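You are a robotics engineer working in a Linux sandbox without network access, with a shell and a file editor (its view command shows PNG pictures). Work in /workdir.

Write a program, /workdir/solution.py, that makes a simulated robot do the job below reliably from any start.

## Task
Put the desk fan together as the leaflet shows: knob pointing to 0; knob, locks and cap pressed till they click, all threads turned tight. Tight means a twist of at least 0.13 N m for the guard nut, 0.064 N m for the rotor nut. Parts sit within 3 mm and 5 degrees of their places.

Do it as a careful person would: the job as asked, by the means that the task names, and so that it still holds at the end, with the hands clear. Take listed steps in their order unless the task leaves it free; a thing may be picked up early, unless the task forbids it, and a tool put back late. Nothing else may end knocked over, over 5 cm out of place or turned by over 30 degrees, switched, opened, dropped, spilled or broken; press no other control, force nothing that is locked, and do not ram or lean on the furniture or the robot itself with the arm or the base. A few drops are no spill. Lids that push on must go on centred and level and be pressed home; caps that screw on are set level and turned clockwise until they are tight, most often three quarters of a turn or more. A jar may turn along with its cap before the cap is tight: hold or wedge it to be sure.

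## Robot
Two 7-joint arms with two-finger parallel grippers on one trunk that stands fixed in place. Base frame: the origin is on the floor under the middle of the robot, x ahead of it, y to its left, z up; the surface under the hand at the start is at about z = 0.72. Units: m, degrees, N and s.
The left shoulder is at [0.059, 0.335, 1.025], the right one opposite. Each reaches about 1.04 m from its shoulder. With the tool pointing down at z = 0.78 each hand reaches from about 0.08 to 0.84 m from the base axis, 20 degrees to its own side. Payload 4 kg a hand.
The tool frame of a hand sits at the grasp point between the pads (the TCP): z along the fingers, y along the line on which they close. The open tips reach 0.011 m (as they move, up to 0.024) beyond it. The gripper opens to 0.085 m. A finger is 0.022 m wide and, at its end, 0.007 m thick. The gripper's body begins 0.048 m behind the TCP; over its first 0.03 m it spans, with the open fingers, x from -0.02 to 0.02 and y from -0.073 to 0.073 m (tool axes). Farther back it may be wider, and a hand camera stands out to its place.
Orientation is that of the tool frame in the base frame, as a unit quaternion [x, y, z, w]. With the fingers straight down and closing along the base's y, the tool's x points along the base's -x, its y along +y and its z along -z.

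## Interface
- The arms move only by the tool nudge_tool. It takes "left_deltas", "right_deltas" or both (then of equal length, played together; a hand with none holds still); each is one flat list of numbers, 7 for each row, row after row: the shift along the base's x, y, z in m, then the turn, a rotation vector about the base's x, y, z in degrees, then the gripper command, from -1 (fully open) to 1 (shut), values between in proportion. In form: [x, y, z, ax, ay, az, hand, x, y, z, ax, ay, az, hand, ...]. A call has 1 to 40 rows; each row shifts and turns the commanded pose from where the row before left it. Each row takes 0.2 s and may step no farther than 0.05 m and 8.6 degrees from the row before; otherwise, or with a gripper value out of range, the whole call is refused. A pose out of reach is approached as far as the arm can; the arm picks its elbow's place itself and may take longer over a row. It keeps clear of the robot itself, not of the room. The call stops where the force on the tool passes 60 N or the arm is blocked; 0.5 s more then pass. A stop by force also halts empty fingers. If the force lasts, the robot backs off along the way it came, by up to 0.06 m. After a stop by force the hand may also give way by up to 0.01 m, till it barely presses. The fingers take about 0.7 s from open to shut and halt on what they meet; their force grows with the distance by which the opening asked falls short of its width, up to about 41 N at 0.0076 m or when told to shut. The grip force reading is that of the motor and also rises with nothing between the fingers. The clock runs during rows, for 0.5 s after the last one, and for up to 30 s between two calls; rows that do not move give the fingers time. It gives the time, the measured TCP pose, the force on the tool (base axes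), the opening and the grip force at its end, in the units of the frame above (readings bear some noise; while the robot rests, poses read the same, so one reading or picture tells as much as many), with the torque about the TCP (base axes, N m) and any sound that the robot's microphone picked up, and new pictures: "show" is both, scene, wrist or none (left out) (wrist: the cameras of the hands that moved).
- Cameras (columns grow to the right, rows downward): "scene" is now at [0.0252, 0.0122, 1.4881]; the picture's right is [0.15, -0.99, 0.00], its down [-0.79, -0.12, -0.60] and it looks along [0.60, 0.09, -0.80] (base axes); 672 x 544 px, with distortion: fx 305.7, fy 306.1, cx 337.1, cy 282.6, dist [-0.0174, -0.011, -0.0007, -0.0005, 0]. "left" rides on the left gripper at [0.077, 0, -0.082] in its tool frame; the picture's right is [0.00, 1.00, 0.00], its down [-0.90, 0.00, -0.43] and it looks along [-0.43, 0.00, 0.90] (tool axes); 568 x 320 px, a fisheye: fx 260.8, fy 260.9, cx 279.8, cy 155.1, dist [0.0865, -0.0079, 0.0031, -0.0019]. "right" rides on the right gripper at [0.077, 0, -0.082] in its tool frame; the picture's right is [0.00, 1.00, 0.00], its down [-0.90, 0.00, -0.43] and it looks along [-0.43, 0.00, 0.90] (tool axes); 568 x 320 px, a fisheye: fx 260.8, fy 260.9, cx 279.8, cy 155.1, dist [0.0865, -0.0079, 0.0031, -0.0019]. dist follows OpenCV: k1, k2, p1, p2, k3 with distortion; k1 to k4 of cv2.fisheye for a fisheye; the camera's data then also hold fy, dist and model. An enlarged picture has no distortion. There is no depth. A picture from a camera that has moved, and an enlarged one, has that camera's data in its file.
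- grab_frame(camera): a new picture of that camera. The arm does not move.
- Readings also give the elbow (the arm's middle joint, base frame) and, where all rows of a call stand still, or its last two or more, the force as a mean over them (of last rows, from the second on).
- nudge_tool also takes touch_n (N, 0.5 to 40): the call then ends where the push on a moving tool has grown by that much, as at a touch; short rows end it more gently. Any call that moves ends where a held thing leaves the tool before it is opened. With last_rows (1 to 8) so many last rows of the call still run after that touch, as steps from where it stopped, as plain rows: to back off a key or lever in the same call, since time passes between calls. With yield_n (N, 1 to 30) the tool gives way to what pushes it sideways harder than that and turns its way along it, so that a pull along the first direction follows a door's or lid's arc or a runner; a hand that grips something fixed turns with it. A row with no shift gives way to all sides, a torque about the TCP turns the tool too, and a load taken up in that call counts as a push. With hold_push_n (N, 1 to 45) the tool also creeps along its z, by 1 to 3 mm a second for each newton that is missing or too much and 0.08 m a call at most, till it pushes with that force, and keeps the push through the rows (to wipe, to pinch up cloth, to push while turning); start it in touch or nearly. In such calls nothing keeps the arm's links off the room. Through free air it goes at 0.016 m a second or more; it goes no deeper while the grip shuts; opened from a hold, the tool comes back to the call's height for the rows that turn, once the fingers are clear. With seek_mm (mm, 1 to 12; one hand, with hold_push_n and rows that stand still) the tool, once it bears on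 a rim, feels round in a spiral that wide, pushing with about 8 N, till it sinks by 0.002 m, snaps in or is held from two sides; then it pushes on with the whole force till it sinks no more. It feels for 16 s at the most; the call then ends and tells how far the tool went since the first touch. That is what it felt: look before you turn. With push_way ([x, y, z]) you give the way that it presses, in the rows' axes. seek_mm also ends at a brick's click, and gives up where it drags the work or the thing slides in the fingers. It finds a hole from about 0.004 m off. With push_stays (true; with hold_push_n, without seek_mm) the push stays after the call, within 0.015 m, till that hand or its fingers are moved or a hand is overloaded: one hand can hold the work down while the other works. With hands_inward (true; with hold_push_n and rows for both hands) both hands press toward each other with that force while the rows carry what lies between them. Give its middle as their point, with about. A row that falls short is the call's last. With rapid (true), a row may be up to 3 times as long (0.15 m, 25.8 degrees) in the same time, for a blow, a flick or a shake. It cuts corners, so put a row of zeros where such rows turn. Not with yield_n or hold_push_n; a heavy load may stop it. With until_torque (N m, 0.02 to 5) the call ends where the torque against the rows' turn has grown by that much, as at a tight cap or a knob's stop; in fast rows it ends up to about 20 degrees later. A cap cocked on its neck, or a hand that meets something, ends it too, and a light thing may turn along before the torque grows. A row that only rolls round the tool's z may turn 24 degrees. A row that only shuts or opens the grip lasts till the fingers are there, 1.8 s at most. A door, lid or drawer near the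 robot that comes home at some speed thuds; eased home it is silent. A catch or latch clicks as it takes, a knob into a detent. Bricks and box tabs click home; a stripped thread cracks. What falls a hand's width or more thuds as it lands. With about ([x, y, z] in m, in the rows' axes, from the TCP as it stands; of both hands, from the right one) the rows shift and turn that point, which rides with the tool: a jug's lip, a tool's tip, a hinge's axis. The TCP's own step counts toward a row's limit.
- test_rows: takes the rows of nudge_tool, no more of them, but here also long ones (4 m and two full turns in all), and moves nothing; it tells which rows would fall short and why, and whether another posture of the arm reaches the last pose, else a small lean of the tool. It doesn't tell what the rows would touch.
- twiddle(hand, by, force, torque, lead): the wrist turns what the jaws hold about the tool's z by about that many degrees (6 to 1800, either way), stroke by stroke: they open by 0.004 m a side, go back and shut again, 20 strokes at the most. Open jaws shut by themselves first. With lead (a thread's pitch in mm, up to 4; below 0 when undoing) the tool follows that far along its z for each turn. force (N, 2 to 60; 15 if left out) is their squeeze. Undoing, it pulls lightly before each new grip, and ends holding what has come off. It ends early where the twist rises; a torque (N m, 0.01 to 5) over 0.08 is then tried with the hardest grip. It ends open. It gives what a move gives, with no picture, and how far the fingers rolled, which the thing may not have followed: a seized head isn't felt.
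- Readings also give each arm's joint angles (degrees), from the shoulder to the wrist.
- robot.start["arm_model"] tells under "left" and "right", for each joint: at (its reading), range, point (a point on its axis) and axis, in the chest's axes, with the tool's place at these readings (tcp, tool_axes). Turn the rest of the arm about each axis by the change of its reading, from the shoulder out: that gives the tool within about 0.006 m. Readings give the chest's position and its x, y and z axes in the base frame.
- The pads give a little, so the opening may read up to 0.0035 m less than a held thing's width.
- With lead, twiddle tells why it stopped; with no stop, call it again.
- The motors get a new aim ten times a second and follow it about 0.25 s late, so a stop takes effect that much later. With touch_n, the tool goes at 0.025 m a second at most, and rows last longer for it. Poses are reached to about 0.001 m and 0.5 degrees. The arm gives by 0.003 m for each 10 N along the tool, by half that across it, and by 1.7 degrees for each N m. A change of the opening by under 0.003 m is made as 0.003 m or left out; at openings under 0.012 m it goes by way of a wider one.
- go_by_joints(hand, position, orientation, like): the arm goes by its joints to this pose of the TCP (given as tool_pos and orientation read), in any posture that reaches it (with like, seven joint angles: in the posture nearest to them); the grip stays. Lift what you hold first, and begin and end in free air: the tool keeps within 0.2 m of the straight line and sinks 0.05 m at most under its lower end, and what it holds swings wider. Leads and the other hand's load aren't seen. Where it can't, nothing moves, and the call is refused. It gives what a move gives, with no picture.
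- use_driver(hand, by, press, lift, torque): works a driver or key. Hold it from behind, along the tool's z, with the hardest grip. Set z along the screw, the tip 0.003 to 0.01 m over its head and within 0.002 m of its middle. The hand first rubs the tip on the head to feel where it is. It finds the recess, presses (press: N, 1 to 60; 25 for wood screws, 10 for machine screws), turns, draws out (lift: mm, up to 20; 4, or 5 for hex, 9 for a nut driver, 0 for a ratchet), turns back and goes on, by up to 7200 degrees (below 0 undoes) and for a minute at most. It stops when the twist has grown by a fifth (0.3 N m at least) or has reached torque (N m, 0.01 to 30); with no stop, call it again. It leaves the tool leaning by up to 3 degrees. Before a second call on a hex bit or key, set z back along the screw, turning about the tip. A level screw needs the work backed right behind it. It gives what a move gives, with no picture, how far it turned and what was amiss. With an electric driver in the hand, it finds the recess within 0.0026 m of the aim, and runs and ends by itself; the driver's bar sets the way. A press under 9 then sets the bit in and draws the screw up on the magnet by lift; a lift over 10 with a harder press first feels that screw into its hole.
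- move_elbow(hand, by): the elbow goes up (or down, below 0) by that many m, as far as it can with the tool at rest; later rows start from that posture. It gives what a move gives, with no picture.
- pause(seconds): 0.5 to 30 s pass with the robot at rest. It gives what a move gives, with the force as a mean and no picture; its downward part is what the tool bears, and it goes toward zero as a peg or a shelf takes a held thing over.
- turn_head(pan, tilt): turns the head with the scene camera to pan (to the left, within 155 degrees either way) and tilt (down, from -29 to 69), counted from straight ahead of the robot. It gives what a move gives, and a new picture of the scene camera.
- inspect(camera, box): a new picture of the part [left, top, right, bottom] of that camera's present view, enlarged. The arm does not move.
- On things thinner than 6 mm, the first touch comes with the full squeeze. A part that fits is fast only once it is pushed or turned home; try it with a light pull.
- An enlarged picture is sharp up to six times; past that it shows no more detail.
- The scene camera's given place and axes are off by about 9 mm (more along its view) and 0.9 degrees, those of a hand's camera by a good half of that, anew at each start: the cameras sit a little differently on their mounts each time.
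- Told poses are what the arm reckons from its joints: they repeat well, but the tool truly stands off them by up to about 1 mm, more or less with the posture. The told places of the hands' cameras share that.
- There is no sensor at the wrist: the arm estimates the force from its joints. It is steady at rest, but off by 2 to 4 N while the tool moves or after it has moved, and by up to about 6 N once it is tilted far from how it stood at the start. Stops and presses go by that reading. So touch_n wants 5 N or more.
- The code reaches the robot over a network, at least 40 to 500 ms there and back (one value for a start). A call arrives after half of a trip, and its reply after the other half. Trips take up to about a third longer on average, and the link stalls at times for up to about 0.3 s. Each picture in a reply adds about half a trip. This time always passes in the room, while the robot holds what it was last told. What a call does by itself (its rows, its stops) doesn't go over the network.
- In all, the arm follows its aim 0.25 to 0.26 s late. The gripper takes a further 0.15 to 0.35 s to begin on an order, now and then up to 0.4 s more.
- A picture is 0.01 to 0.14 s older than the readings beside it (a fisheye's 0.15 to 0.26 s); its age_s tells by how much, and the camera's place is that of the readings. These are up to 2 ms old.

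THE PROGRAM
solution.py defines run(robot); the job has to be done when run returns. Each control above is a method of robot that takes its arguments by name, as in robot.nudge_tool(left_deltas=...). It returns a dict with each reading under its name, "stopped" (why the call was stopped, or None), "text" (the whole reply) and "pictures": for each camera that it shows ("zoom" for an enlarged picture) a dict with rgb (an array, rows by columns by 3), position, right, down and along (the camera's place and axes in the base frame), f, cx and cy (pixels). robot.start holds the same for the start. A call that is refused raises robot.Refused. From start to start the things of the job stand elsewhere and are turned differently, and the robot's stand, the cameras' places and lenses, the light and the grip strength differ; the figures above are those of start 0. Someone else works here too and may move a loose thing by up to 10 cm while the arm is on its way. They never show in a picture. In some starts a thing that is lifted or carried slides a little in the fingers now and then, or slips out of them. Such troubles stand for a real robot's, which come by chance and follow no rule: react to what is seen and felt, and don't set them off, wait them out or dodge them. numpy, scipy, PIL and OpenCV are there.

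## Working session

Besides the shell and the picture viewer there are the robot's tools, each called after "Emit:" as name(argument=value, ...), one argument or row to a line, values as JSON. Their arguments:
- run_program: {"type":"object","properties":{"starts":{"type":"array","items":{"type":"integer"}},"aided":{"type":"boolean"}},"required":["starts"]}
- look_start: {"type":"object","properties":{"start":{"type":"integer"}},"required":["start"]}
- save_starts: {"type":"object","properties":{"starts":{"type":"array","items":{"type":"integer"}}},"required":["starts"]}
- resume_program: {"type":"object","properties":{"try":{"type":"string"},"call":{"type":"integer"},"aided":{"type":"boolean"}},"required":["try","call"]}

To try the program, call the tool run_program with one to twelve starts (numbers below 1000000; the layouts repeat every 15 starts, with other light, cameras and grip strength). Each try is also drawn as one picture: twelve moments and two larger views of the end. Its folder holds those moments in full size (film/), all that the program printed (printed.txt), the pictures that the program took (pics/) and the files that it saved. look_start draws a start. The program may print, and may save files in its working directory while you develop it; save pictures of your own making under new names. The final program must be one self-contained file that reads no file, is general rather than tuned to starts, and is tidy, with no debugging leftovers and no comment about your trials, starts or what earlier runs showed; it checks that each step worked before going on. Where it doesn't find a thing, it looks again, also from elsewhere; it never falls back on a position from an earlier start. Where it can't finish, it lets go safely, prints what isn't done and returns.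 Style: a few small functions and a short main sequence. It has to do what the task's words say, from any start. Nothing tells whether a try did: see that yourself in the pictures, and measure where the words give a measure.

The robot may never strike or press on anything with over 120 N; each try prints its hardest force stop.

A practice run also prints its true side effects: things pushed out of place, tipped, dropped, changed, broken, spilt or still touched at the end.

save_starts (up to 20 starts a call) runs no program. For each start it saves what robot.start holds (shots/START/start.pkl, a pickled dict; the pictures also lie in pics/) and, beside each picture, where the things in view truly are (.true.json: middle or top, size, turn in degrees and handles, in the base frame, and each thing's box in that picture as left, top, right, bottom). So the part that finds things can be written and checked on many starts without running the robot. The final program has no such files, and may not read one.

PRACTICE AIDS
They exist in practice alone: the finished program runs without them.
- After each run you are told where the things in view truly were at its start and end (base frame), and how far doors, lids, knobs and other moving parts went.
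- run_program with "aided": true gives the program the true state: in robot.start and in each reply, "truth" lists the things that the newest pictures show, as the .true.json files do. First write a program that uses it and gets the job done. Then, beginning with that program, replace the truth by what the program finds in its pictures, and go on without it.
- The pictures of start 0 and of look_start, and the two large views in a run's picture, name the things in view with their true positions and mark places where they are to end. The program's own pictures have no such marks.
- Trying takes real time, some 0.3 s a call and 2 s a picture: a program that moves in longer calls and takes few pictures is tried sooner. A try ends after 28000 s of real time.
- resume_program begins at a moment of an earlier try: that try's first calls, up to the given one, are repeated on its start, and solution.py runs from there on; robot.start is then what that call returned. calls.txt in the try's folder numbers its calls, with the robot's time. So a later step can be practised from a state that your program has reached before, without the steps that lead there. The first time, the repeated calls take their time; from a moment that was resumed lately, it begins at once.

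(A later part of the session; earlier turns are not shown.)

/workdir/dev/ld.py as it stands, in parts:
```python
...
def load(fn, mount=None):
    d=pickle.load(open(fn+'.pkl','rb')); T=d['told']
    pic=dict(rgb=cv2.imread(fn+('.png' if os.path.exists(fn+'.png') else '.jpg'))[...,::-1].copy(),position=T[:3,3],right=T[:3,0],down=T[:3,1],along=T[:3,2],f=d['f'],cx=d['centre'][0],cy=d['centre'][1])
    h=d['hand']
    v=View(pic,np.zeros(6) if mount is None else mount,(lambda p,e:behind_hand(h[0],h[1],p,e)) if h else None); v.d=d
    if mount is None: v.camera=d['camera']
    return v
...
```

```bash
cd /workdir/dev; cat harness.py e8.py ld.py mont.py; ls /workdir /workdir/runs /workdir/shots
```

```text
# ================================================================ development only
import pickle, os, sys, time
np.set_printoptions(precision=4, suppress=True, linewidth=200)
LOGF = open('log.txt', 'w')
def log(*a):
    print(*a, file=LOGF); LOGF.flush()
def pstr(T):
    return f"({T[0,3]*1000:.1f},{T[1,3]*1000:.1f},{T[2,3]*1000:.1f}) yaw {yaw_of(T):.1f} tilt ({np.degrees(T[0,2]):.1f},{np.degrees(T[1,2]):.1f})"
class Spy:
    def __init__(s, robot, n=0):
        s.r, s.n, s.start, s.Refused, s.truth = robot, n, robot.start, robot.Refused, robot.start.get('truth')
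        s.t = robot.start.get('t', 0)
    def __getattr__(s, name):
        f = getattr(s.r, name)
        def call(**k):
            s.n += 1
            r = f(**k)
            s.t = r.get('t', s.t)
            if r.get('truth') is not None and r.get('pictures'): s.truth = r['truth']
            if name not in ('inspect', 'grab_frame'):
                side = k.get('hand') or ('left' if 'left_deltas' in k else 'right')
                opts = {a: b for a, b in k.items() if not a.endswith('deltas')}
                extra = [l for l in r['text'].split('\n') if not l.startswith(('left_', 'right_', 't:', 'chest', 'head')) and 'joints allow' not in l and 'stops so far' not in l]
                if side + '_tool_pos' in r:
                    R = Rotation.from_quat(r[side + '_orientation']).as_matrix()
                    log(f"  #{s.n} {s.t:.0f}s {name[:5]} {side[0]} {opts or ''} p={np.round(np.array(r[side+'_tool_pos'])*1000,1).tolist()} h={wrap(bearing(R[:,1])+90):.1f} F={r[side+'_force']} T={r[side+'_wrist_torque']} w={r[side+'_grip_width']*1000:.1f} g={r[side+'_grasp_force']} q={np.round(r[side+'_joint angles']).astype(int).tolist()}".replace(', ', ','), *[e[:300] for e in extra])
                else: log(f"  #{s.n} {name}", r['text'][:400])
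            return r
        return call
def truth(robot, name):
    robot.grab_frame(camera='scene')
    return [t for t in robot.truth if t['name'] == name]
def truth_pose(t):
    T = pose([*t['centre'][:2], t['foot_top_z'][0]], t['yaw'])
    return T @ pose((0, .04, 0)) if t['name'] == 'desk fan base' else T
def keep(view, name, **more):
    cv2.imwrite(name + '.png', view.rgb[..., ::-1])
    hand = None
    if view.blocked: hand = [c.cell_contents for c in view.blocked.__closure__]
    pickle.dump(dict(told=view.told, camera=view.camera, f=view.focal, centre=view.centre, hand=hand, **more), open(name + '.pkl', 'wb'))
def overlay(view, shape, where, name=None, text='', im=None, colour=(0, 0, 255)):
    if im is None: im = np.ascontiguousarray(view.rgb[..., ::-1]).copy()
    pts, _, _ = visible_edges(view, shape, where)
    for u in view.project(pts):
        cv2.circle(im, (int(round(u[0]*8)), int(round(u[1]*8))), 8, colour, -1, cv2.LINE_AA, 3)
    cv2.putText(im, text, (4, im.shape[0]-8), 0, 0.45, (0, 255, 0), 1)
    if name: cv2.imwrite(name, im)
    return im
SEQ = [0]
_fit, _search = fit, search
QUIET = [0]
def fit(views, shape, guess, spread, about=None, starts=120):
    f = _fit(views, shape, guess, spread, about, starts)
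    if not QUIET[0] and starts == 120 and SPY:
        SEQ[0] += 1
        n = f'f{SPY[0].n:04d}_{SEQ[0]%100:02d}_{shape.name.replace(" ", "")}'
        d = inv(guess) @ f.pose
        log(f'fit {n} {f.score:.2f} {pstr(f.pose)} moved {np.round((f.pose-guess)[:3,3]*1000,1).tolist()} {yaw_of(d):.1f}')
        cv2.imwrite(n + '.jpg', overlay(views[-1], shape, f.pose, text=f'{f.score:.2f}'))
    return f
SPY = []
_view = Arm.view
def _v(s, point, radius):
    v = _view(s, point, radius)
    if SPY:
        h = [c.cell_contents for c in v.blocked.__closure__]
        pickle.dump(dict(told=v.told, camera=v.camera, f=v.focal, centre=v.centre, hand=h), open(f'v{SPY[0].n:04d}.pkl', 'wb')); cv2.imwrite(f'v{SPY[0].n:04d}.png', v.rgb[..., ::-1])
    return v
Arm.view = _v
SHAPES = {k: v for k, v in list(globals().items()) if isinstance(v, Shape)}
def save_state(b, tag):
    nm = lambda sh: [k for k, v in SHAPES.items() if v is sh][0]
    d = {k: v for k, v in b.__dict__.items() if k not in ('robot', 'arms', 'loose', 'mounted')}
    d['loose'] = [(nm(t.shape), t.pose) for t in b.loose]; d['mounted'] = [(nm(s), T) for s, T in b.mounted]
    d['arms'] = [{k: v for k, v in a.__dict__.items() if k not in ('robot', 'reply', 'load')} for a in b.arms]; d['n'] = b.robot.n
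    pickle.dump(d, open(f'state_{tag}.pkl', 'wb')); log(f'=== {tag} call {b.robot.n} t={b.robot.t:.0f}')
def load_state(robot, fn):
    d = pickle.load(open(fn, 'rb')); b = Bench.__new__(Bench); spy = Spy(robot, d.pop('n')); SPY.append(spy)
    arms = []
    for x in d['arms']:
        a = Arm.__new__(Arm); a.__dict__.update(x); a.robot = spy; a.load = None; arms.append(a)
    b.__dict__.update(d); b.robot, b.arms = spy, arms
    b.loose = [Thing(SHAPES[k], T) for k, T in d['loose']]; b.mounted = [(SHAPES[k], T) for k, T in d['mounted']]
    return b
def run(robot):
    robot = Spy(robot); SPY.append(robot)
    b = Bench(robot); b.survey(); save_state(b, 'survey')
import glob, pickle, time, os
os.chdir('/tmp')
for _f in sorted(glob.glob('/workdir/dev/p[0-9]*.py'))+['/workdir/dev/harness.py']: exec(open(_f).read())
def load(fn, mount=None):
    d=pickle.load(open(fn+'.pkl','rb')); T=d['told']
    pic=dict(rgb=cv2.imread(fn+('.png' if os.path.exists(fn+'.png') else '.jpg'))[...,::-1].copy(),position=T[:3,3],right=T[:3,0],down=T[:3,1],along=T[:3,2],f=d['f'],cx=d['centre'][0],cy=d['centre'][1])
    h=d['hand']
    v=View(pic,np.zeros(6) if mount is None else mount,(lambda p,e:behind_hand(h[0],h[1],p,e)) if h else None); v.d=d
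    if mount is None: v.camera=d['camera']
    return v
def tile(ims,fn,cols=3,k=1):
    h=max(i.shape[0] for i in ims); w=max(i.shape[1] for i in ims)
    T=[np.pad(i,((0,h-i.shape[0]),(0,w-i.shape[1]),(0,0))) for i in ims]
    while len(T)%cols: T.append(T[0]*0)
    o=np.vstack([np.hstack(T[i:i+cols]) for i in range(0,len(T),cols)])
    cv2.imwrite(fn,cv2.resize(o,None,fx=k,fy=k,interpolation=cv2.INTER_AREA))
NAMES={'base':'desk fan base','rear guard':'rear fan guard','front guard':'front fan guard','rotor':'fan rotor','guard nut':'guard nut','rotor nut':'rotor nut','knob':'speed knob','lock':'guard lock','cap':'centre cap'}
def tune(views, mk, p0, T0, free=(1,1,0,0,0,1), drums=(), slacks=(1.5,1.2,0.9,0.7,0.5,0.35,0.25,0.2,0.2), sig=1.0, fixed=(), nuis=0.15):
    names=list(p0); x=np.array([p0[k] for k in names],float); free=np.array(free,float); x0=x.copy(); n=len(x)
    drums=list(drums) or [(0,0,0)]; sg=np.array([1e-3 if k in fixed else sig for k in names])
    sh=lambda x:Shape('',mk(**dict(zip(names,x))),drums=drums)
    TT=lambda d:T0@twist(d*free*[MM,MM,MM,.01,.01,.01])
    y=np.r_[np.zeros(6),x,np.zeros(3*len(views))]
    TV=lambda y,i:pose(y[6+n+3*i:9+n+3*i]*MM)@TT(y[:6])
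    for sl in slacks:
        F=[]; s=sh(y[6:6+n])
        for i,v in enumerate(views):
            s2=Shape('',[s.edges.copy()],drums=drums); s2.edges[:,10]=np.arange(len(s.edges)); idx=visible_edges(v,s2,TV(y,i))[2][:,0].astype(int)
            if len(idx)<3: F.append(None); continue
            P,nr,off,st=edge_candidates(v,s,TV(y,i),3*sl*MM)
            g=max(sl*MM,1.0*np.linalg.norm(P.mean(0)-v.camera[:3,3])/v.focal)
            vo=st/(1+(off/g)**2)**2; k=vo.argmax(1); r=np.arange(len(k))
            F.append(TF(vo.max(1).mean(),P+nr*off[r,k][:,None],nr,vo.max(1),idx))
        def res(y):
            s=sh(y[6:6+n]); out=[]
            for i,(v,f) in enumerate(zip(views,F)):
                if f is None: continue
                T=TV(y,i)
                e=s.edges[f.index]; eye=moved(inv(T),v.camera[:3,3]); P,wall,face,fil=e[:,:3],e[:,3:6],e[:,6:9],e[:,9:10]
                b=unit(np.cross(np.cross(wall,face),eye-P)); b*=np.sign((b*(wall+face)).sum(1,keepdims=True))
                out.append(((moved(T,P+fil*(b-wall-face))-f.points)*f.normals).sum(1)*1000*np.sqrt(f.weights))
            return np.r_[np.concatenate(out),(y[6:6+n]-x0)*0.2/sg,y[:6]*0.01,y[6+n:]*0.5/nuis]
        r=least_squares(res,y,max_nfev=4); y=r.x
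    print(pstr(TT(y[:6])),{k:round(float(a),2) for k,a in zip(names,y[6:6+n])},'score',round(np.mean([f.score for f in F if f]),2),len(F),'nuis',abs(y[6+n:]).max().round(2))
    return sh(y[6:6+n]),TT(y[:6]),F
TF=namedtuple('TF','score points normals weights index')
import sys, cv2, numpy as np
out, cols = sys.argv[1], int(sys.argv[2]); fs=sys.argv[3:]
ims=[cv2.imread(f) for f in fs]
h=max(i.shape[0] for i in ims); w=max(i.shape[1] for i in ims)
T=[]
for f,i in zip(fs,ims):
    t=np.zeros((h,w,3),np.uint8); t[:i.shape[0],:i.shape[1]]=i
    cv2.putText(t,f.split('/')[-1][:-4],(4,14),0,0.45,(0,0,255),1); T.append(t)
while len(T)%cols: T.append(T[0]*0)
cv2.imwrite(out,np.vstack([np.hstack(T[i:i+cols]) for i in range(0,len(T),cols)]))
/workdir:
dev
pics
runs
shots
solution.py
start0

/workdir/runs:
001_start0
003_start0
004_start0
005_start0
006_start0
007_start0
008_start0
009_start1
010_start17
010_start18
010_start20
010_start22
010_start25
010_start27
010_start39
010_start41
011_start18
011_start39
012_start18
012_start39
013_start20
013_start27

/workdir/shots:
0
1
10
11
12
13
14
2
3
4
5
6
7
8
9
```

```bash
cd /workdir/runs/013_start20; ls | head -80; cut -c1-260 log.txt | head -120
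```

```text
calls.txt
f0010_01_digits.jpg
f0012_02_digits.jpg
f0014_03_digits.jpg
f0016_04_digits.jpg
f0018_05_digits.jpg
f0020_06_digits.jpg
f0022_07_digits.jpg
f0024_08_digits.jpg
f0026_09_base.jpg
f0026_10_digits.jpg
f0028_11_base.jpg
f0028_12_digits.jpg
f0033_13_digits.jpg
f0035_14_base.jpg
f0035_15_digits.jpg
f0037_16_base.jpg
f0037_17_digits.jpg
f0039_18_base.jpg
f0039_19_digits.jpg
f0041_20_base.jpg
f0041_21_digits.jpg
f0043_22_base.jpg
f0043_23_digits.jpg
f0045_24_base.jpg
f0045_25_digits.jpg
f0047_26_base.jpg
f0047_27_digits.jpg
f0047_28_base.jpg
film
film.png
log.txt
pics
printed.txt
solution.py
state_survey.pkl
v0010.pkl
v0010.png
v0012.pkl
v0012.png
v0014.pkl
v0014.png
v0016.pkl
v0016.png
v0018.pkl
v0018.png
v0020.pkl
v0020.png
v0022.pkl
v0022.png
v0024.pkl
v0024.png
v0026.pkl
v0026.png
v0028.pkl
v0028.png
v0033.pkl
v0033.png
v0035.pkl
v0035.png
v0037.pkl
v0037.png
v0039.pkl
v0039.png
v0041.pkl
v0041.png
v0043.pkl
v0043.png
v0045.pkl
v0045.png
v0047.pkl
v0047.png
  #1 6s nudge l  p=[379.8,501.2,1039.6] h=29.9 F=[0.7,-0.9,0.2] T=[0.11,0.05,0.12] w=85.0 g=0.1 q=[-16,8,14,99,-2,73,1]
  #2 8s go_by l {'hand': 'left','position': [0.38,0.5,1.04],'like': [-10,10,-25,100,5,70,0],'orientation': [0.9659258262890682,0.2588190451025207,1.5848095757158822e-17,5.914589856893348e-17]} p=[380.0,500.2,1039.6] h=29.8 F=[0.2,-0.8,0.4] T=[0.1,0.01,0.11] w=
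  #3 14s nudge r  p=[379.5,-499.6,1039.5] h=-30.2 F=[1.1,0.6,-2.0] T=[-0.11,0.32,-0.12] w=85.0 g=0.1 q=[-40,9,-14,98,2,73,-5]
  #4 16s go_by r {'hand': 'right','position': [0.38,-0.5,1.04],'like': [-10,10,-25,100,5,70,0],'orientation': [0.9659258262890682,-0.2588190451025207,-1.5848095757158822e-17,5.914589856893348e-17]} p=[379.7,-499.6,1039.6] h=-30.1 F=[1.1,-0.2,-2.3] T=[0.06,0.28
  #5 17s turn_ r {'pan': 0,'tilt': 50} p=[379.7,-499.6,1039.5] h=-30.1 F=[1.2,0.1,-2.3] T=[0.02,0.3,-0.08] w=85.0 g=0.1 q=[-33,9,-5,98,1,73,-3]
  #9 27s nudge l  p=[495.7,32.2,981.0] h=-34.7 F=[-0.6,-0.4,0.5] T=[-0.14,-0.05,0.24] w=85.0 g=0.0 q=[12,21,-30,103,20,35,-17]
fit f0010_01_digits 0.00 (565.0,62.0,713.8) yaw -211.5 tilt (0.0,0.0) moved [0.0, 0.0, 0.0] 0.0
  #11 31s nudge l  p=[428.7,30.6,911.4] h=-79.7 F=[0.6,-0.2,2.1] T=[0.02,-0.01,0.02] w=85.0 g=0.1 q=[-11,34,-54,111,18,30,32]
fit f0012_02_digits 0.00 (563.7,65.4,720.3) yaw -211.8 tilt (0.0,0.0) moved [0.0, 0.0, 0.0] 0.0
  #13 34s nudge l  p=[595.0,-46.3,912.8] h=-114.6 F=[0.5,-0.7,1.2] T=[-0.11,0.0,-0.16] w=85.0 g=0.0 q=[19,60,-46,44,34,85,66]
fit f0014_03_digits 0.00 (566.8,67.3,718.6) yaw -211.5 tilt (0.0,0.0) moved [0.0, 0.0, 0.0] 0.0
  #15 39s nudge l  p=[480.7,6.0,919.6] h=-169.4 F=[1.8,-0.5,0.4] T=[0.06,0.24,-0.01] w=85.0 g=0.0 q=[8,49,-59,78,42,76,101]
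fit f0016_04_digits 0.00 (569.9,65.0,721.3) yaw -211.9 tilt (0.0,0.0) moved [0.0, 0.0, 0.0] 0.0
  #17 45s nudge l  p=[600.8,81.3,912.4] h=-34.7 F=[0.7,-1.0,0.6] T=[0.22,-0.06,0.13] w=85.0 g=0.0 q=[10,45,-28,70,21,65,-3]
fit f0018_05_digits 0.10 (525.9,104.9,718.8) yaw 36.2 tilt (-0.0,0.0) moved [-0.1, 0.0, 0.1] 0.0
  #19 49s nudge l  p=[427.6,-42.0,910.7] h=-34.9 F=[0.2,-0.4,0.6] T=[-0.11,0.04,0.03] w=85.0 g=0.0 q=[45,23,-6,116,39,15,-50]
fit f0020_06_digits 0.00 (566.3,63.3,713.6) yaw -211.6 tilt (0.0,0.0) moved [0.0, 0.0, 0.0] 0.0
  #21 52s nudge l  p=[564.5,106.7,912.8] h=-34.7 F=[-0.8,-1.2,0.7] T=[0.18,-0.15,0.02] w=85.0 g=0.0 q=[0,32,-33,98,24,35,-8]
fit f0022_07_digits 0.00 (513.7,118.7,722.8) yaw 49.5 tilt (-0.0,-0.0) moved [0.0, 0.0, 0.0] -0.0
  #23 59s nudge l  p=[514.3,56.3,919.2] h=100.3 F=[0.2,1.2,0.1] T=[-0.24,0.01,0.02] w=85.0 g=0.1 q=[34,36,6,80,-4,64,-128]
fit f0024_08_digits 0.91 (604.8,128.5,715.1) yaw -31.6 tilt (-0.0,0.0) moved [-0.0, -0.0, 0.0] -0.0
  #25 63s nudge l  p=[641.2,-13.1,912.5] h=48.3 F=[0.9,-0.1,0.8] T=[0.11,0.02,-0.11] w=85.0 g=0.1 q=[32,58,-2,37,7,84,-82]
fit f0026_09_base 0.94 (603.5,128.5,719.0) yaw -31.6 tilt (0.1,0.0) moved [-1.5, 0.3, -1.0] -0.0
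fit f0026_10_digits 0.95 (603.8,128.5,719.3) yaw -31.7 tilt (0.1,0.0) moved [0.3, -0.0, 0.3] -0.1
  #27 66s nudge l  p=[503.7,108.9,912.4] h=13.5 F=[0.3,-0.8,0.3] T=[-0.02,-0.25,0.18] w=85.0 g=0.1 q=[38,24,0,109,34,36,-78]
fit f0028_11_base 0.96 (605.6,130.8,718.2) yaw -31.4 tilt (0.1,0.1) moved [1.0, 1.1, -1.8] 0.2
fit f0028_12_digits 0.95 (605.6,130.9,718.6) yaw -31.4 tilt (0.1,0.1) moved [-0.0, 0.1, 0.3] -0.0
mount left 3 [ 0.289   0.2716 -5.4718 -2.2477  1.9355  5.196 ] (606.1,129.7,720.0) yaw -31.8 tilt (0.0,0.0) [[-0.2, 0.0, 0.6], [0.1, -0.1, -0.2], [0.1, 0.1, -0.4]]
  #29 68s nudge l  p=[503.9,108.7,969.8] h=13.5 F=[0.4,0.2,-0.2] T=[-0.04,-0.09,0.06] w=85.0 g=0.0 q=[36,20,-3,103,29,45,-71]
  #30 71s nudge l  p=[380.2,501.2,1039.6] h=30.0 F=[0.1,-1.0,0.7] T=[0.07,-0.14,0.09] w=85.0 g=0.1 q=[-14,8,17,99,-3,73,2]
  #31 73s go_by l {'hand': 'left','position': [0.38,0.5,1.04],'like': [-10,10,-25,100,5,70,0],'orientation': [0.9659258262890682,0.2588190451025207,1.5848095757158822e-17,5.914589856893348e-17]} p=[380.3,500.4,1039.8] h=29.9 F=[0.7,-1.3,1.3] T=[0.21,-0.06,0.02
  #32 77s nudge r  p=[533.7,8.8,982.3] h=36.2 F=[1.9,0.0,-2.8] T=[0.05,0.07,0.09] w=85.0 g=0.0 q=[16,27,-29,92,23,40,-17]
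fit f0033_13_digits 0.95 (611.9,132.0,718.1) yaw -31.4 tilt (-0.0,0.0) moved [-0.1, 0.0, 0.4] 0.0
  #34 81s nudge r  p=[517.2,-52.7,912.3] h=-9.0 F=[4.3,0.2,-2.6] T=[-0.17,0.39,0.09] w=85.0 g=0.1 q=[42,28,-1,102,33,38,-76]
fit f0035_14_base 0.84 (611.4,126.9,719.6) yaw -31.4 tilt (-0.1,-0.1) moved [-0.5, -5.1, -0.4] -0.0
fit f0035_15_digits 0.96 (611.1,126.8,720.1) yaw -31.3 tilt (-0.1,-0.1) moved [-0.3, -0.1, 0.5] 0.1
  #36 85s nudge r  p=[550.6,-13.9,920.1] h=-98.9 F=[0.9,0.6,-2.1] T=[-0.21,0.09,-0.03] w=85.0 g=0.1 q=[36,43,8,66,-6,72,-128]
fit f0037_16_base 0.87 (606.3,129.4,720.1) yaw -31.3 tilt (-0.1,0.3) moved [1.1, -0.4, 0.1] 0.0
fit f0037_17_digits 0.96 (606.4,129.4,720.5) yaw -31.4 tilt (-0.1,0.3) moved [0.1, -0.0, 0.4] -0.1
  #38 90s nudge r  p=[520.3,123.0,912.0] h=36.1 F=[2.3,0.6,-2.3] T=[-0.01,0.41,0.02] w=85.0 g=0.0 q=[36,51,-22,55,19,72,-19]
fit f0039_18_base 0.96 (606.2,129.4,719.2) yaw -31.5 tilt (0.2,0.0) moved [0.4, 0.1, -0.8] -0.1
fit f0039_19_digits 0.95 (606.1,129.6,719.3) yaw -31.4 tilt (0.2,0.0) moved [-0.2, 0.1, 0.1] 0.1
  #40 93s nudge r  p=[579.5,-80.8,910.7] h=36.1 F=[2.1,0.1,-1.1] T=[-0.19,0.18,0.19] w=85.0 g=0.0 q=[4,31,-26,105,21,18,-5]
fit f0041_20_base 0.92 (606.1,129.2,719.8) yaw -31.5 tilt (-0.0,-0.0) moved [-0.0, -0.1, -0.2] 0.0
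fit f0041_21_digits 0.96 (606.1,129.1,720.0) yaw -31.5 tilt (-0.0,-0.0) moved [0.1, -0.1, 0.2] -0.0
  #42 96s nudge r  p=[484.9,98.5,913.6] h=36.1 F=[0.7,0.2,-1.5] T=[0.0,-0.06,0.0] w=85.0 g=0.1 q=[36,35,-18,89,23,40,-29]
fit f0043_22_base 0.96 (606.9,129.0,719.4) yaw -31.6 tilt (-0.0,-0.0) moved [0.8, -0.2, -0.6] -0.1
fit f0043_23_digits 0.95 (606.8,129.1,719.6) yaw -31.6 tilt (-0.0,0.0) moved [-0.1, 0.1, 0.2] 0.0
  #44 101s nudge r  p=[517.2,36.5,920.0] h=171.1 F=[1.5,0.6,-2.0] T=[-0.17,0.25,-0.1] w=85.0 g=0.2 q=[16,54,-54,65,42,80,107]
fit f0045_24_base 0.89 (605.8,128.4,720.3) yaw -31.6 tilt (0.1,0.1) moved [-0.5, -0.8, 0.3] -0.0
fit f0045_25_digits 0.96 (606.0,128.4,720.2) yaw -31.7 tilt (0.1,0.1) moved [0.2, 0.0, -0.1] -0.0
  #46 106s nudge r  p=[466.0,9.0,913.3] h=81.2 F=[-0.1,0.5,-2.6] T=[0.22,-0.01,0.11] w=85.0 g=0.1 q=[-2,37,-47,101,14,34,37]
fit f0047_26_base 0.96 (606.8,129.3,719.2) yaw -31.7 tilt (-0.0,0.0) moved [0.5, 0.3, -0.8] -0.1
fit f0047_27_digits 0.96 (606.6,129.3,719.6) yaw -31.6 tilt (-0.0,0.0) moved [-0.3, 0.1, 0.4] 0.1
mount right 8 [-1.6118  4.4619 -1.8189 -5.7011  0.4171  5.477 ] (606.4,129.0,720.0) yaw -31.7 tilt (0.0,0.0) [[-0.1, 0.1, -0.1], [0.1, -0.1, -0.3], [-0.2, 0.1, 0.7], [-0.2, -0.1, 0.1], [0.1, 0.1, -0.1], [0.4, 0.0, -0.2], [0.0, -0.5, 0.4], [0.0, 0.3, -0.3]]
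fit f0047_28_base 0.45 (570.5,113.7,717.3) yaw -31.5 tilt (0.0,0.0) moved [0.1, -0.0, -0.2] 0.0
survey rear guard (559.3,365.8,723.9) yaw -0.7 tilt (0.0,0.0) [0.39, 0.3, 0.28, 0.27, 0.26]
survey front guard (555.4,-168.2,720.0) yaw -0.3 tilt (0.0,0.0) [0.55, 0.52, 0.28, 0.24, 0.23]
survey rotor (748.5,396.8,723.9) yaw 44.9 tilt (0.0,0.0) [0.59, 0.22, 0.11, 0.1, 0.08]
survey guard nut (704.4,276.4,724.0) yaw -0.2 tilt (0.0,0.0) [0.69, 0.68, 0.42, 0.41, 0.33]
survey cap (794.6,-239.4,720.0) yaw 0.0 tilt (0.0,0.0) [0.69, 0.64, 0.34, 0.29]
survey knob (771.8,-70.2,720.0) yaw -41.4 tilt (0.0,0.0) [0.72, 0.66, 0.34, 0.0, 0.0]
survey rotor nut (776.0,275.3,724.0) yaw -0.1 tilt (0.0,0.0) [0.76, 0.75]
survey lock (751.6,-294.7,720.0) yaw -0.0 tilt (0.0,0.0) [0.72, 0.64, 0.64, 0.63, 0.62]
survey lock (675.6,-91.7,720.0) yaw -0.0 tilt (0.0,0.0) [0.64, 0.64, 0.63, 0.62, 0.61]
survey lock (719.1,-131.6,720.0) yaw 0.0 tilt (0.0,0.0) [0.64, 0.62, 0.61, 0.42, 0.4]
survey lock (612.5,-297.0,723.9) yaw -0.0 tilt (0.0,0.0) [0.62, 0.4, 0.38, 0.27, 0.27]
trays (634.9,363.3,718.6) yaw 89.4 tilt (0.0,0.0) (617.5,-476.9,720.0) yaw 0.1 tilt (0.0,0.0) scene [-15.2765 -29.1937  20.9765   0.       0.       0.    ]
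=== survey call 47 t=106
```

View /workdir/start0/pics/000_scene.png

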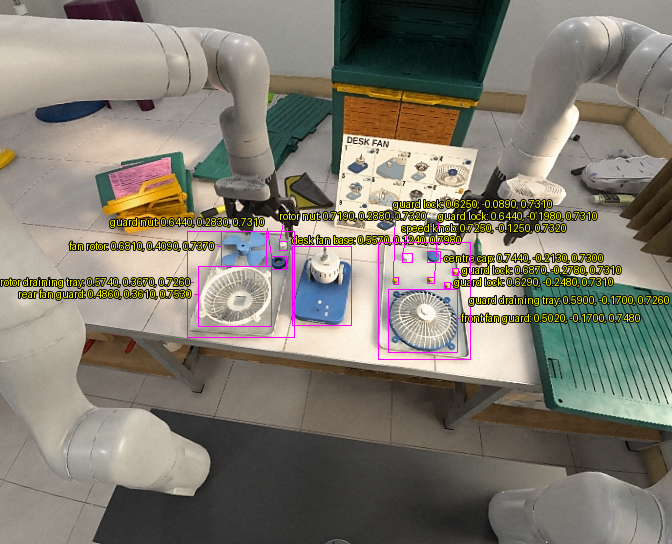

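```bash
cd /workdir/runs/013_start20; ls pics | head -20; python3 /workdir/dev/mont.py /tmp/m.png 3 v0010.png v0012.png v0014.png v0016.png v0018.png v0020.png f0047_28_base.jpg v0024.png v0033.png
```

```text
000_left.json
000_left.png
000_right.json
000_right.png
000_scene.json
000_scene.png
007_scene.json
007_scene.png
008_zoom.json
008_zoom.png
009_zoom.json
009_zoom.png
010_zoom.json
010_zoom.png
013_zoom.json
013_zoom.png
015_zoom.json
015_zoom.png
018_zoom.json
018_zoom.png
```

View /tmp/m.png

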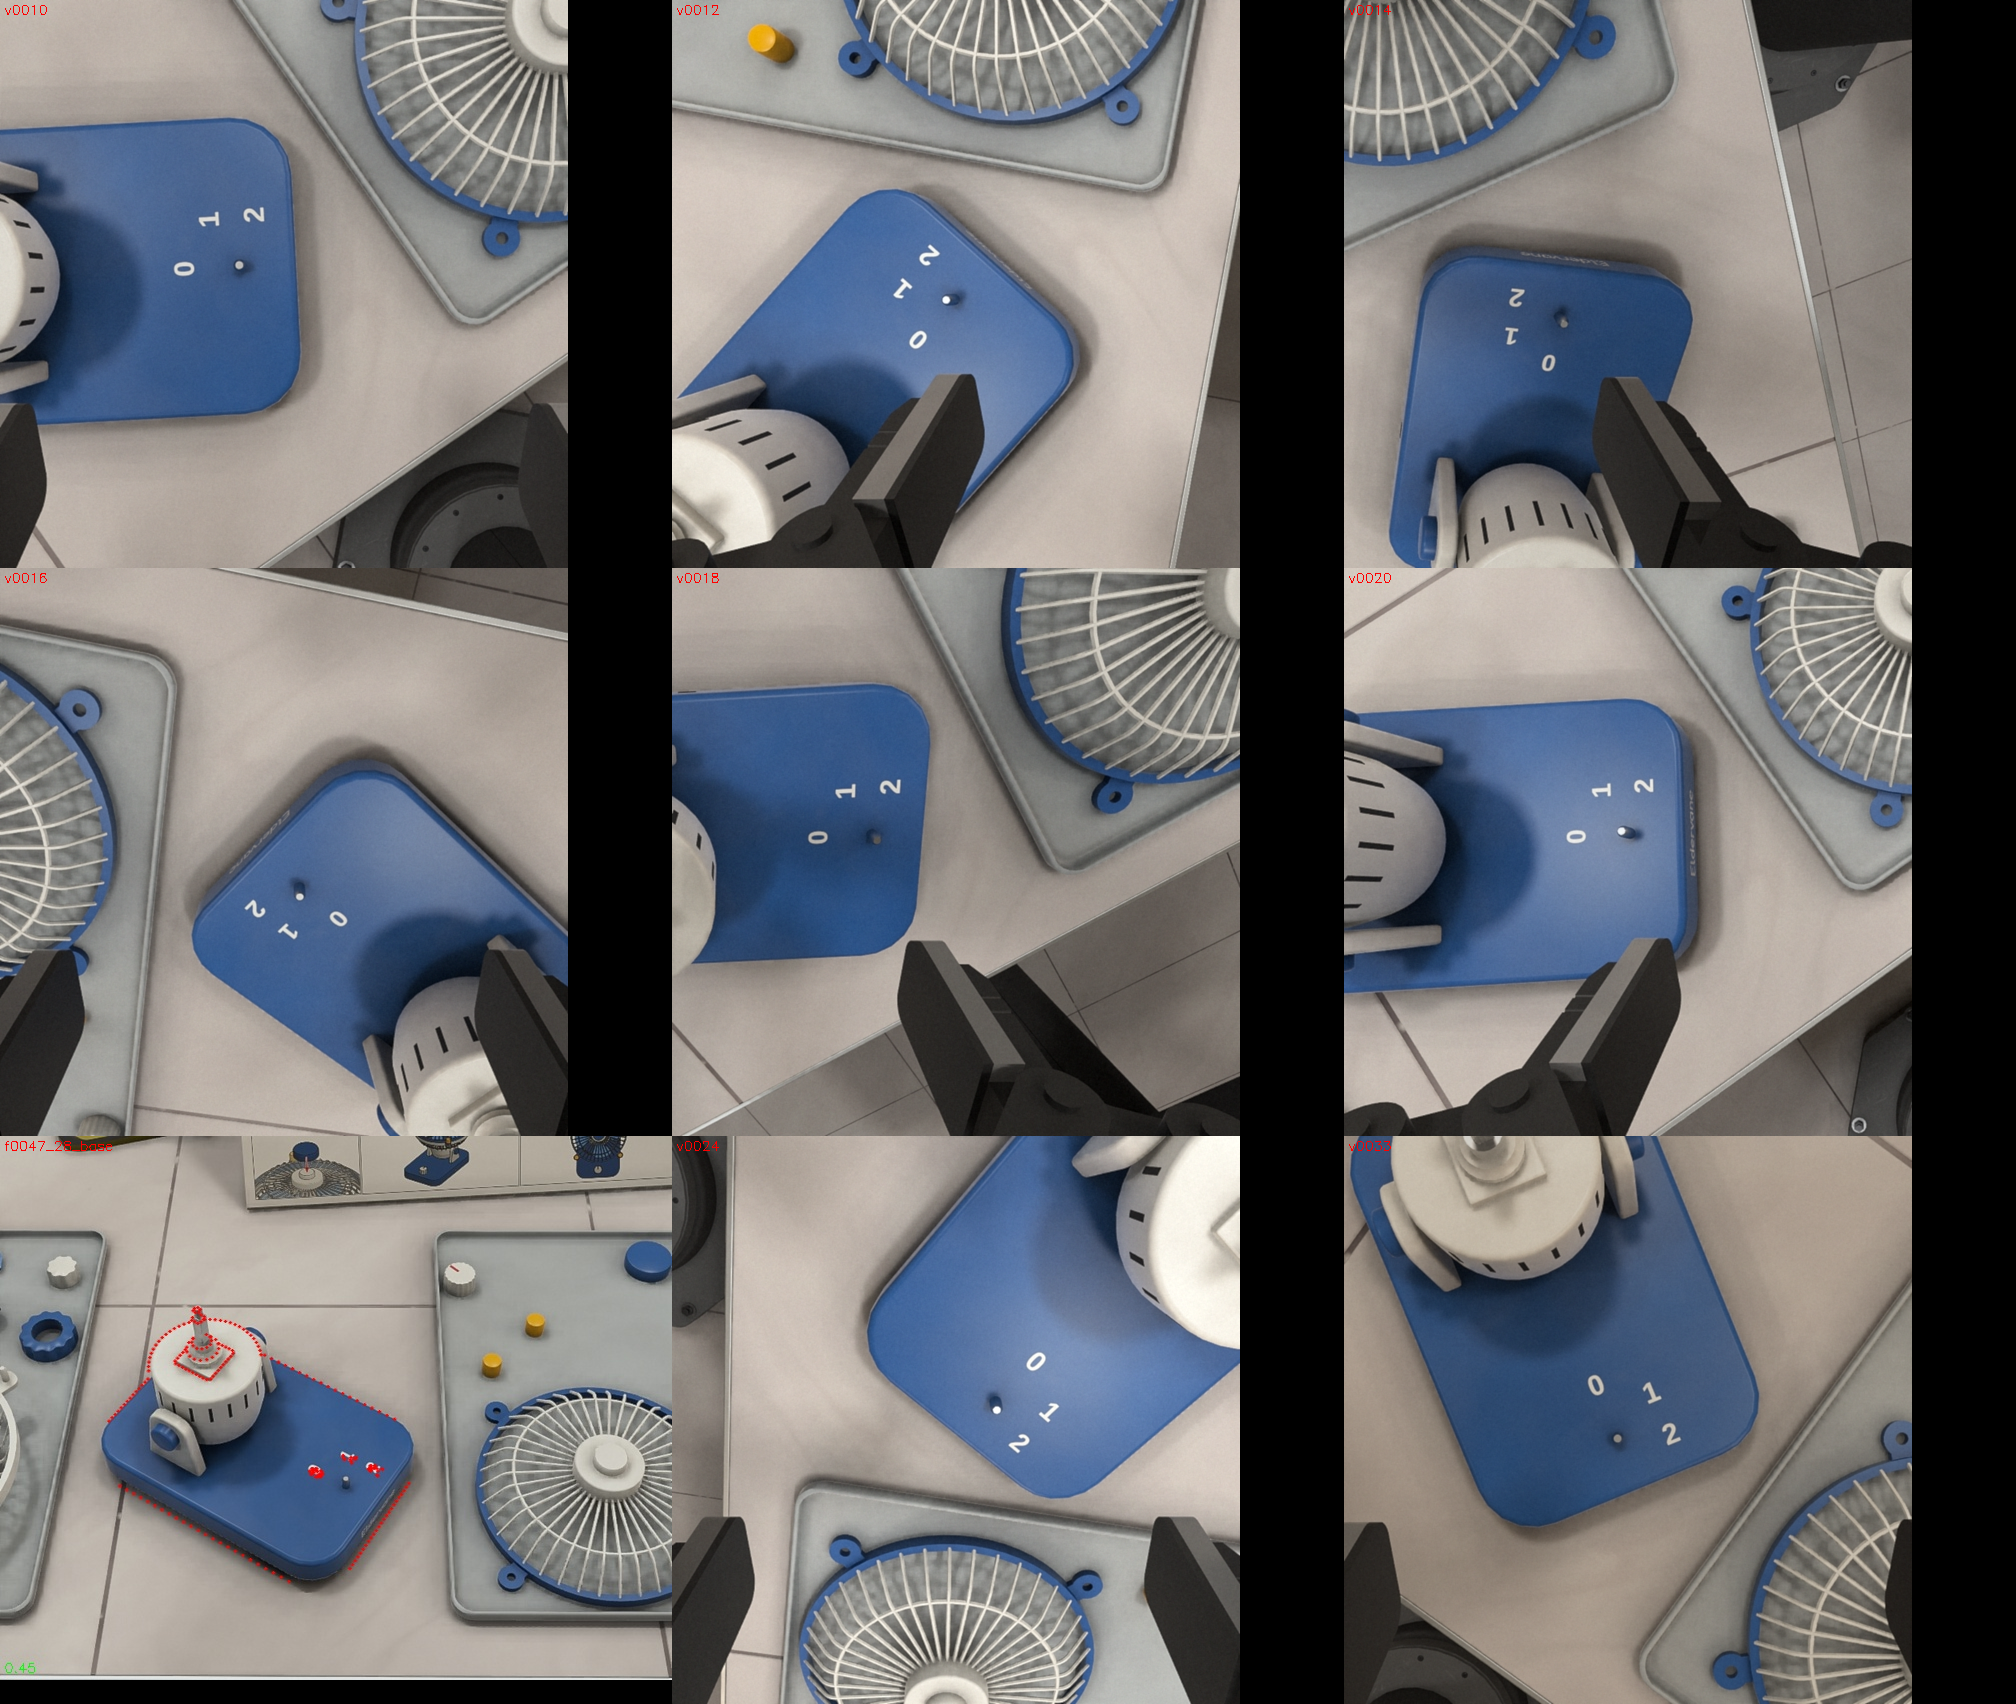

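```bash
cd /workdir/dev; cat e4.py e5.py | cut -c1-220; for r in 006 007 008; do echo == $r; cut -c1-230 ../runs/${r}_start0/printed.txt | tail -14; done; python3 - <<'E'
import pickle
d=pickle.load(open('/workdir/shots/0/start.pkl','rb')); print([k for k in d if not k.startswith(('left','right'))])
E
```

```text
def run(robot):
    R=Arm(robot,'right')
    for dx in (0.003,0.002,0.0015,0.001,-0.001,-0.002):
        to(R,[0.4755+dx,0.1255,0.7875],169); p=R.p
        R.shift([0,0,-0.014],7,touch_n=6); print(dx, p, R.p, R.r['right_force'])
        R.shift([0,0,0.7875-R.p[2]],2)
    to(R,[0.4755+0.003,0.1255,0.7875],169)
    R.shift([0,0,0],5,hold_push_n=15,seek_mm=5); R.show('seek'); print(R.r['text'][-600:]); print(list(R.r))
    tr(R,'speed knob')
    for f in (15,20,25,30,35,40):
        R.shift([0,0,0],8,hold_push_n=f); R.show(str(f))
    tr(R,'speed knob'); R.snap('knob_in',[200,120,360,280])
    R.hand(0.045); R.show('open'); R.shift([0,0,0.05],3); tr(R,'speed knob')
def run(robot):
    R=Arm(robot,'right'); L=Arm(robot,'left')
    c=np.array([0.509,0.3415]); g=c+0.094*Rz(3)[:2,1]
    pick(L,g,0.769-0.011,0.006,-177,0.016); tr(L,'rear fan guard')
    L.go([*g,0.95],-177); a=np.array([0.5945,0.1240]); g=a+0.094*Rz(-1.15)[:2,1]
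    to(L,[*g,0.95],-181.15); L.show('over'); tr(L,'rear fan guard'); L.snap('rg_over',[30,0,330,300])
    z=0.865-0.011+ext(0.006)
    to(L,[*g,z+0.016],-181.15); L.show('over'); tr(L,'rear fan guard'); L.snap('rg_low',[60,70,220,230]); scene(robot,'rg_scene',[270,200,380,300])
    probe(L,g,z+0.008,0.011,[(0,0),(1,0),(2,0),(0,1),(0,2),(-1,0),(0,-1),(0,0)],-181.15); print(z)
    L.shift([0,0,-0.011],6,touch_n=6); L.show('set');tr(L,'rear fan guard')
    L.hand(0.022); L.shift([0,0,0.06],3); tr(L,'rear fan guard'); tr(L,'desk fan base'); L.snap('rg_done',[100,60,260,220])
== 006
chest axes: [[1.0, 0.0, 0.0], [0.0, 1.0, 0.0], [0.0, 0.0, 1.0]]
head pan, tilt: [8.6, 52.8]
stopped in row 5 (right hand): it sank and bears again, or is held from two sides; the commanded pose is now the measured one
['stopped', 'text', 't', 'left_tool_pos', 'left_orientation', 'left_force', 'left_mean force', 'left_wrist_torque', 'left_grip_width', 'left_grasp_force', 'left_joint angles', 'left_elbow', 'right_tool_pos', 'right_orientation', '
   truth [([0.473, 0.126, 0.758], -89.0, 1)]
15           t=93.9 p=[0.4734 0.1258 0.776 ] yaw=169.0 F=[-1.7, -3.1, 13.9] T=[-0.21, 0.37, 0.02] w=0.0273 g=40.8
20           t=96.2 p=[0.4735 0.1258 0.7759] yaw=169.0 F=[-3.3, -5.2, 20.0] T=[-0.25, 0.41, 0.01] w=0.0273 g=40.8
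25           t=98.5 p=[0.4733 0.1258 0.7758] yaw=169.0 F=[-4.5, -6.8, 24.8] T=[-0.3, 0.47, 0.03] w=0.0273 g=41.3
30           t=100.8 p=[0.4734 0.1253 0.7744] yaw=168.9 F=[-6.9, -8.8, 29.4] T=[-0.27, 0.3, -0.09] w=0.0273 g=40.8 heard: snap
35           t=103.1 p=[0.4739 0.1256 0.7732] yaw=168.8 F=[-8.4, -10.8, 34.6] T=[-0.38, 0.27, -0.02] w=0.0273 g=40.9
40           t=104.3 p=[0.4741 0.1254 0.7723] yaw=168.4 F=[-0.7, 0.7, 2.4] T=[-0.14, 0.28, -0.19] w=0.0273 g=40.9 stops so far: 1, the hardest at 60 N stopped in row 3 (right hand): the force on the tool passed its limit at 60 N (
   truth [([0.473, 0.126, 0.757], -89.0, 0)]
open         t=106.2 p=[0.4744 0.1254 0.7719] yaw=168.5 F=[1.2, 0.9, 0.6] T=[-0.13, 0.28, -0.07] w=0.0451 g=0.2 stops so far: 1, the hardest at 60 N
   truth [([0.473, 0.126, 0.757], -89.0, 0)]
== 007
   truth [([0.509, 0.341, 0.753], -87.0, 0)]
  probe (0, 0) from [0.599  0.2173 0.8871] to [0.5989 0.2184 0.8764] [-2.4, -1.7, 2.2] 0.0
  probe (1, 0) from [0.5998 0.2171 0.8868] to [0.5992 0.217  0.8748] [-2.0, 0.2, 2.1] 0.0
  probe (2, 0) from [0.6001 0.2181 0.8864] to [0.6002 0.2177 0.8753] [-1.5, -0.7, 2.5] 0.0
  probe (0, 1) from [0.5977 0.2193 0.8865] to [0.5981 0.2187 0.8758] [-2.1, -1.8, -0.3] 0.0
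  probe (0, 2) from [0.5984 0.2201 0.8868] to [0.5981 0.2202 0.8757] [-0.2, -2.8, 0.6] 0.0
  probe (-1, 0) from [0.5969 0.2173 0.8868] to [0.5973 0.218  0.876 ] [-0.9, -1.6, 0.3] 0.0
  probe (0, -1) from [0.5992 0.217  0.8874] to [0.5984 0.2167 0.8754] [-0.7, -2.4, 1.8] 0.0
  probe (0, 0) from [0.5984 0.2182 0.8866] to [0.5974 0.2179 0.8753] [-2.1, -1.6, 3.2] 0.0
0.8787036995298904
set          t=179.1 p=[0.5976 0.2187 0.876 ] yaw=-180.9 F=[0.1, -3.1, 1.2] T=[0.47, 0.0, 0.17] w=0.0 g=33.1 stops so far: 1, the hardest at 60 N
   truth [([0.509, 0.341, 0.753], -87.0, 0)]
   truth [([0.509, 0.341, 0.753], -87.0, 0)]
   truth [([0.555, 0.124, 0.798], -91.0, 0)]
== 008
   truth rear fan guard [([0.591, 0.124, 0.862], -94.0, 1)]
  probe (0, 0) from [0.5967 0.218  0.8867] to [0.5969 0.2201 0.8779] [-0.6, 1.4, 4.5] 0.0063
  probe (1, 0) from [0.5984 0.2179 0.8868] to [0.5982 0.2187 0.8814] [-0.5, 0.2, 2.0] 0.0063
  probe (2, 0) from [0.5984 0.2176 0.8868] to [0.5989 0.2182 0.8822] [-0.5, 1.2, 1.9] 0.0063
  probe (0, 1) from [0.5964 0.2188 0.8863] to [0.5968 0.2203 0.8769] [3.9, 1.4, 3.7] 0.0063
  probe (0, 2) from [0.5963 0.2193 0.8863] to [0.5975 0.2202 0.8767] [0.8, -0.6, 5.9] 0.0063
  probe (-1, 0) from [0.5958 0.218  0.8863] to [0.5959 0.218  0.8784] [-2.2, -0.9, 5.8] 0.0066
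  probe (0, -1) from [0.5965 0.2167 0.8865] to [0.5972 0.2176 0.879 ] [-0.7, 0.2, 7.1] 0.0063
  probe (0, 0) from [0.5966 0.2173 0.8865] to [0.5971 0.218  0.879 ] [-0.2, -0.7, 7.6] 0.0063
0.8787036995298904
set          t=249.0 p=[0.5973 0.2183 0.8764] yaw=-180.9 F=[-0.8, 0.8, 6.8] T=[-0.02, 0.03, 0.13] w=0.0066 g=40.3
   truth rear fan guard [([0.594, 0.124, 0.855], -94.0, 6)]
   truth rear fan guard [([0.589, 0.124, 0.852], -88.0, 5)]
   truth desk fan base [([0.555, 0.124, 0.798], -91.0, 0)]
['stopped', 'text', 't', 'chest position', 'chest axes', 'head pan, tilt', 'pictures', 'arm_model']
```

```bash
cd /workdir/runs/012_start18; ls | grep -v -E 'pkl|film|pics' | tr '\n' ' ' | cut -c1-1500
```

```text
cal_left_0.png cal_left_1.png cal_left_2.png cal_left_3.png cal_left_4.png cal_left_5.png cal_left_6.png cal_right_0.png cal_right_1.png cal_right_2.png cal_right_3.png calls.txt centre_cap_r0.png centre_cap_r1.png centre_cap_r2.png centre_cap_r3.png centre_cap_r4.png centre_cap_r5.png centre_cap_r6.png centre_cap_r7.png desk_fan_base_l0.png desk_fan_base_l1.png desk_fan_base_l2.png desk_fan_base_l3.png desk_fan_base_l4.png desk_fan_base_l5.png desk_fan_base_l6.png desk_fan_base_l7.png desk_fan_base_r0.png desk_fan_base_r1.png desk_fan_base_r2.png desk_fan_base_r3.png desk_fan_base_r4.png desk_fan_base_r5.png desk_fan_base_r6.png desk_fan_base_r7.png fan_rotor_l0.png fan_rotor_l1.png fan_rotor_l2.png fan_rotor_l3.png fan_rotor_l4.png fan_rotor_l5.png fan_rotor_l6.png fan_rotor_l7.png front_fan_guard_r0.png front_fan_guard_r1.png front_fan_guard_r2.png front_fan_guard_r3.png front_fan_guard_r4.png front_fan_guard_r5.png front_fan_guard_r6.png front_fan_guard_r7.png guard_lock_r0.png guard_lock_r1.png guard_lock_r2.png guard_lock_r3.png guard_lock_r4.png guard_lock_r5.png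 guard_lock_r6.png guard_lock_r7.png guard_nut_l0.png guard_nut_l1.png guard_nut_l2.png guard_nut_l3.png guard_nut_l4.png guard_nut_l6.png guard_nut_l7.png log.txt printed.txt rear_fan_guard_l0.png rear_fan_guard_l1.png rear_fan_guard_l2.png rear_fan_guard_l3.png rear_fan_guard_l4.png rear_fan_guard_l5.png rear_fan_guard_l6.png rear_fan_guard_l7.png rotor_nut_l0.png rotor_nut_l1.png rotor_nut_l2.png rotor_nut_l
```

```bash
cd /workdir/runs/012_start18; python3 /workdir/dev/mont.py /tmp/m.png 2 front_fan_guard_r1.png front_fan_guard_r3.png rear_fan_guard_l1.png rear_fan_guard_l3.png; cat /workdir/dev/e7.py | cut -c1-200; python3 -c "
import pickle;print(pickle.load(open('front_fan_guard_r1.pkl','rb')).keys())"
```

```text
def run(robot):
    robot = Spy(robot)
    L, R = Arm(robot, 'left'), Arm(robot, 'right')
    for a in (L, R): a.park()
    lens = robot.grab_frame(camera='scene')['pictures']['scene']
    tr = robot.truth
    p = np.array([0.6, 0.02, TABLE]); raw = View(lens)
    v = View(zoom(robot, 'scene', raw.project(p), lens['f'] * 0.27 / np.linalg.norm(p - lens['position']), lens))
    base = search(v, BASE, p, 0.26, doubt=10)[0].pose; base[2, 3] = TABLE
    P = {n: truth_pose([t for t in tr if t['name'] == n][0]) for n in set(t['name'] for t in tr if 'foot_top_z' in t)}
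    for a, names in ((L, ('rear fan guard', 'fan rotor', 'guard nut', 'rotor nut', 'desk fan base')), (R, ('front fan guard', 'speed knob', 'centre cap', 'guard lock', 'desk fan base'))):
        b = calibrate(a, base)
        print(a.side, a.mount * 1000, pstr(b), pstr(P['desk fan base']))
        pickle.dump((a.mount, b, P), open(a.side + '_cal.pkl', 'wb'))
        for n in names:
            big = n.endswith('guard')
            c = P[n][:3, 3] + UP * (0.11 if 'base' in n else 0.02 if big else 0.01)
            for k, (roll, lean) in enumerate(((-150, -15), (-80, -5), (-40, 25), (0, 22), (0, 55), (50, 50), (80, -5), (150, -15))):
                g = a.aimed(c, 0.26 if big else 0.22 if 'rotor' in n or 'base' in n else 0.19, bearing(c - a.shoulder) + roll, lean)
                g = raised(g, max(0, (0.92 if 'base' in n else 0.83) - g[2, 3]))
                cloud = np.vstack([moved(b, [(0, 0, z) for z in (0.1, .13, .156)]), moved(b, BASE.edges[:, :3])])
                loc = moved(inv(g), cloud)[:, None]; bx = hand_boxes(OPEN)
                if a.strain(g) > 1 or np.maximum(bx[:, 0] - loc, loc - bx[:, 1]).max(2).min() < 0.02 or moved(g, (0.105, 0, -0.09))[0] > 0.79: continue
                a.travel(g, 0.93)
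                keep(a.view(c, 0.125 if big else 0.09 if n == 'fan rotor' else 0.06 if 'base' in n else 0.035), f"{n.replace(' ', '_')}_{a.side[0]}{k}")
        a.park()
dict_keys(['told', 'camera', 'f', 'centre', 'hand'])
```

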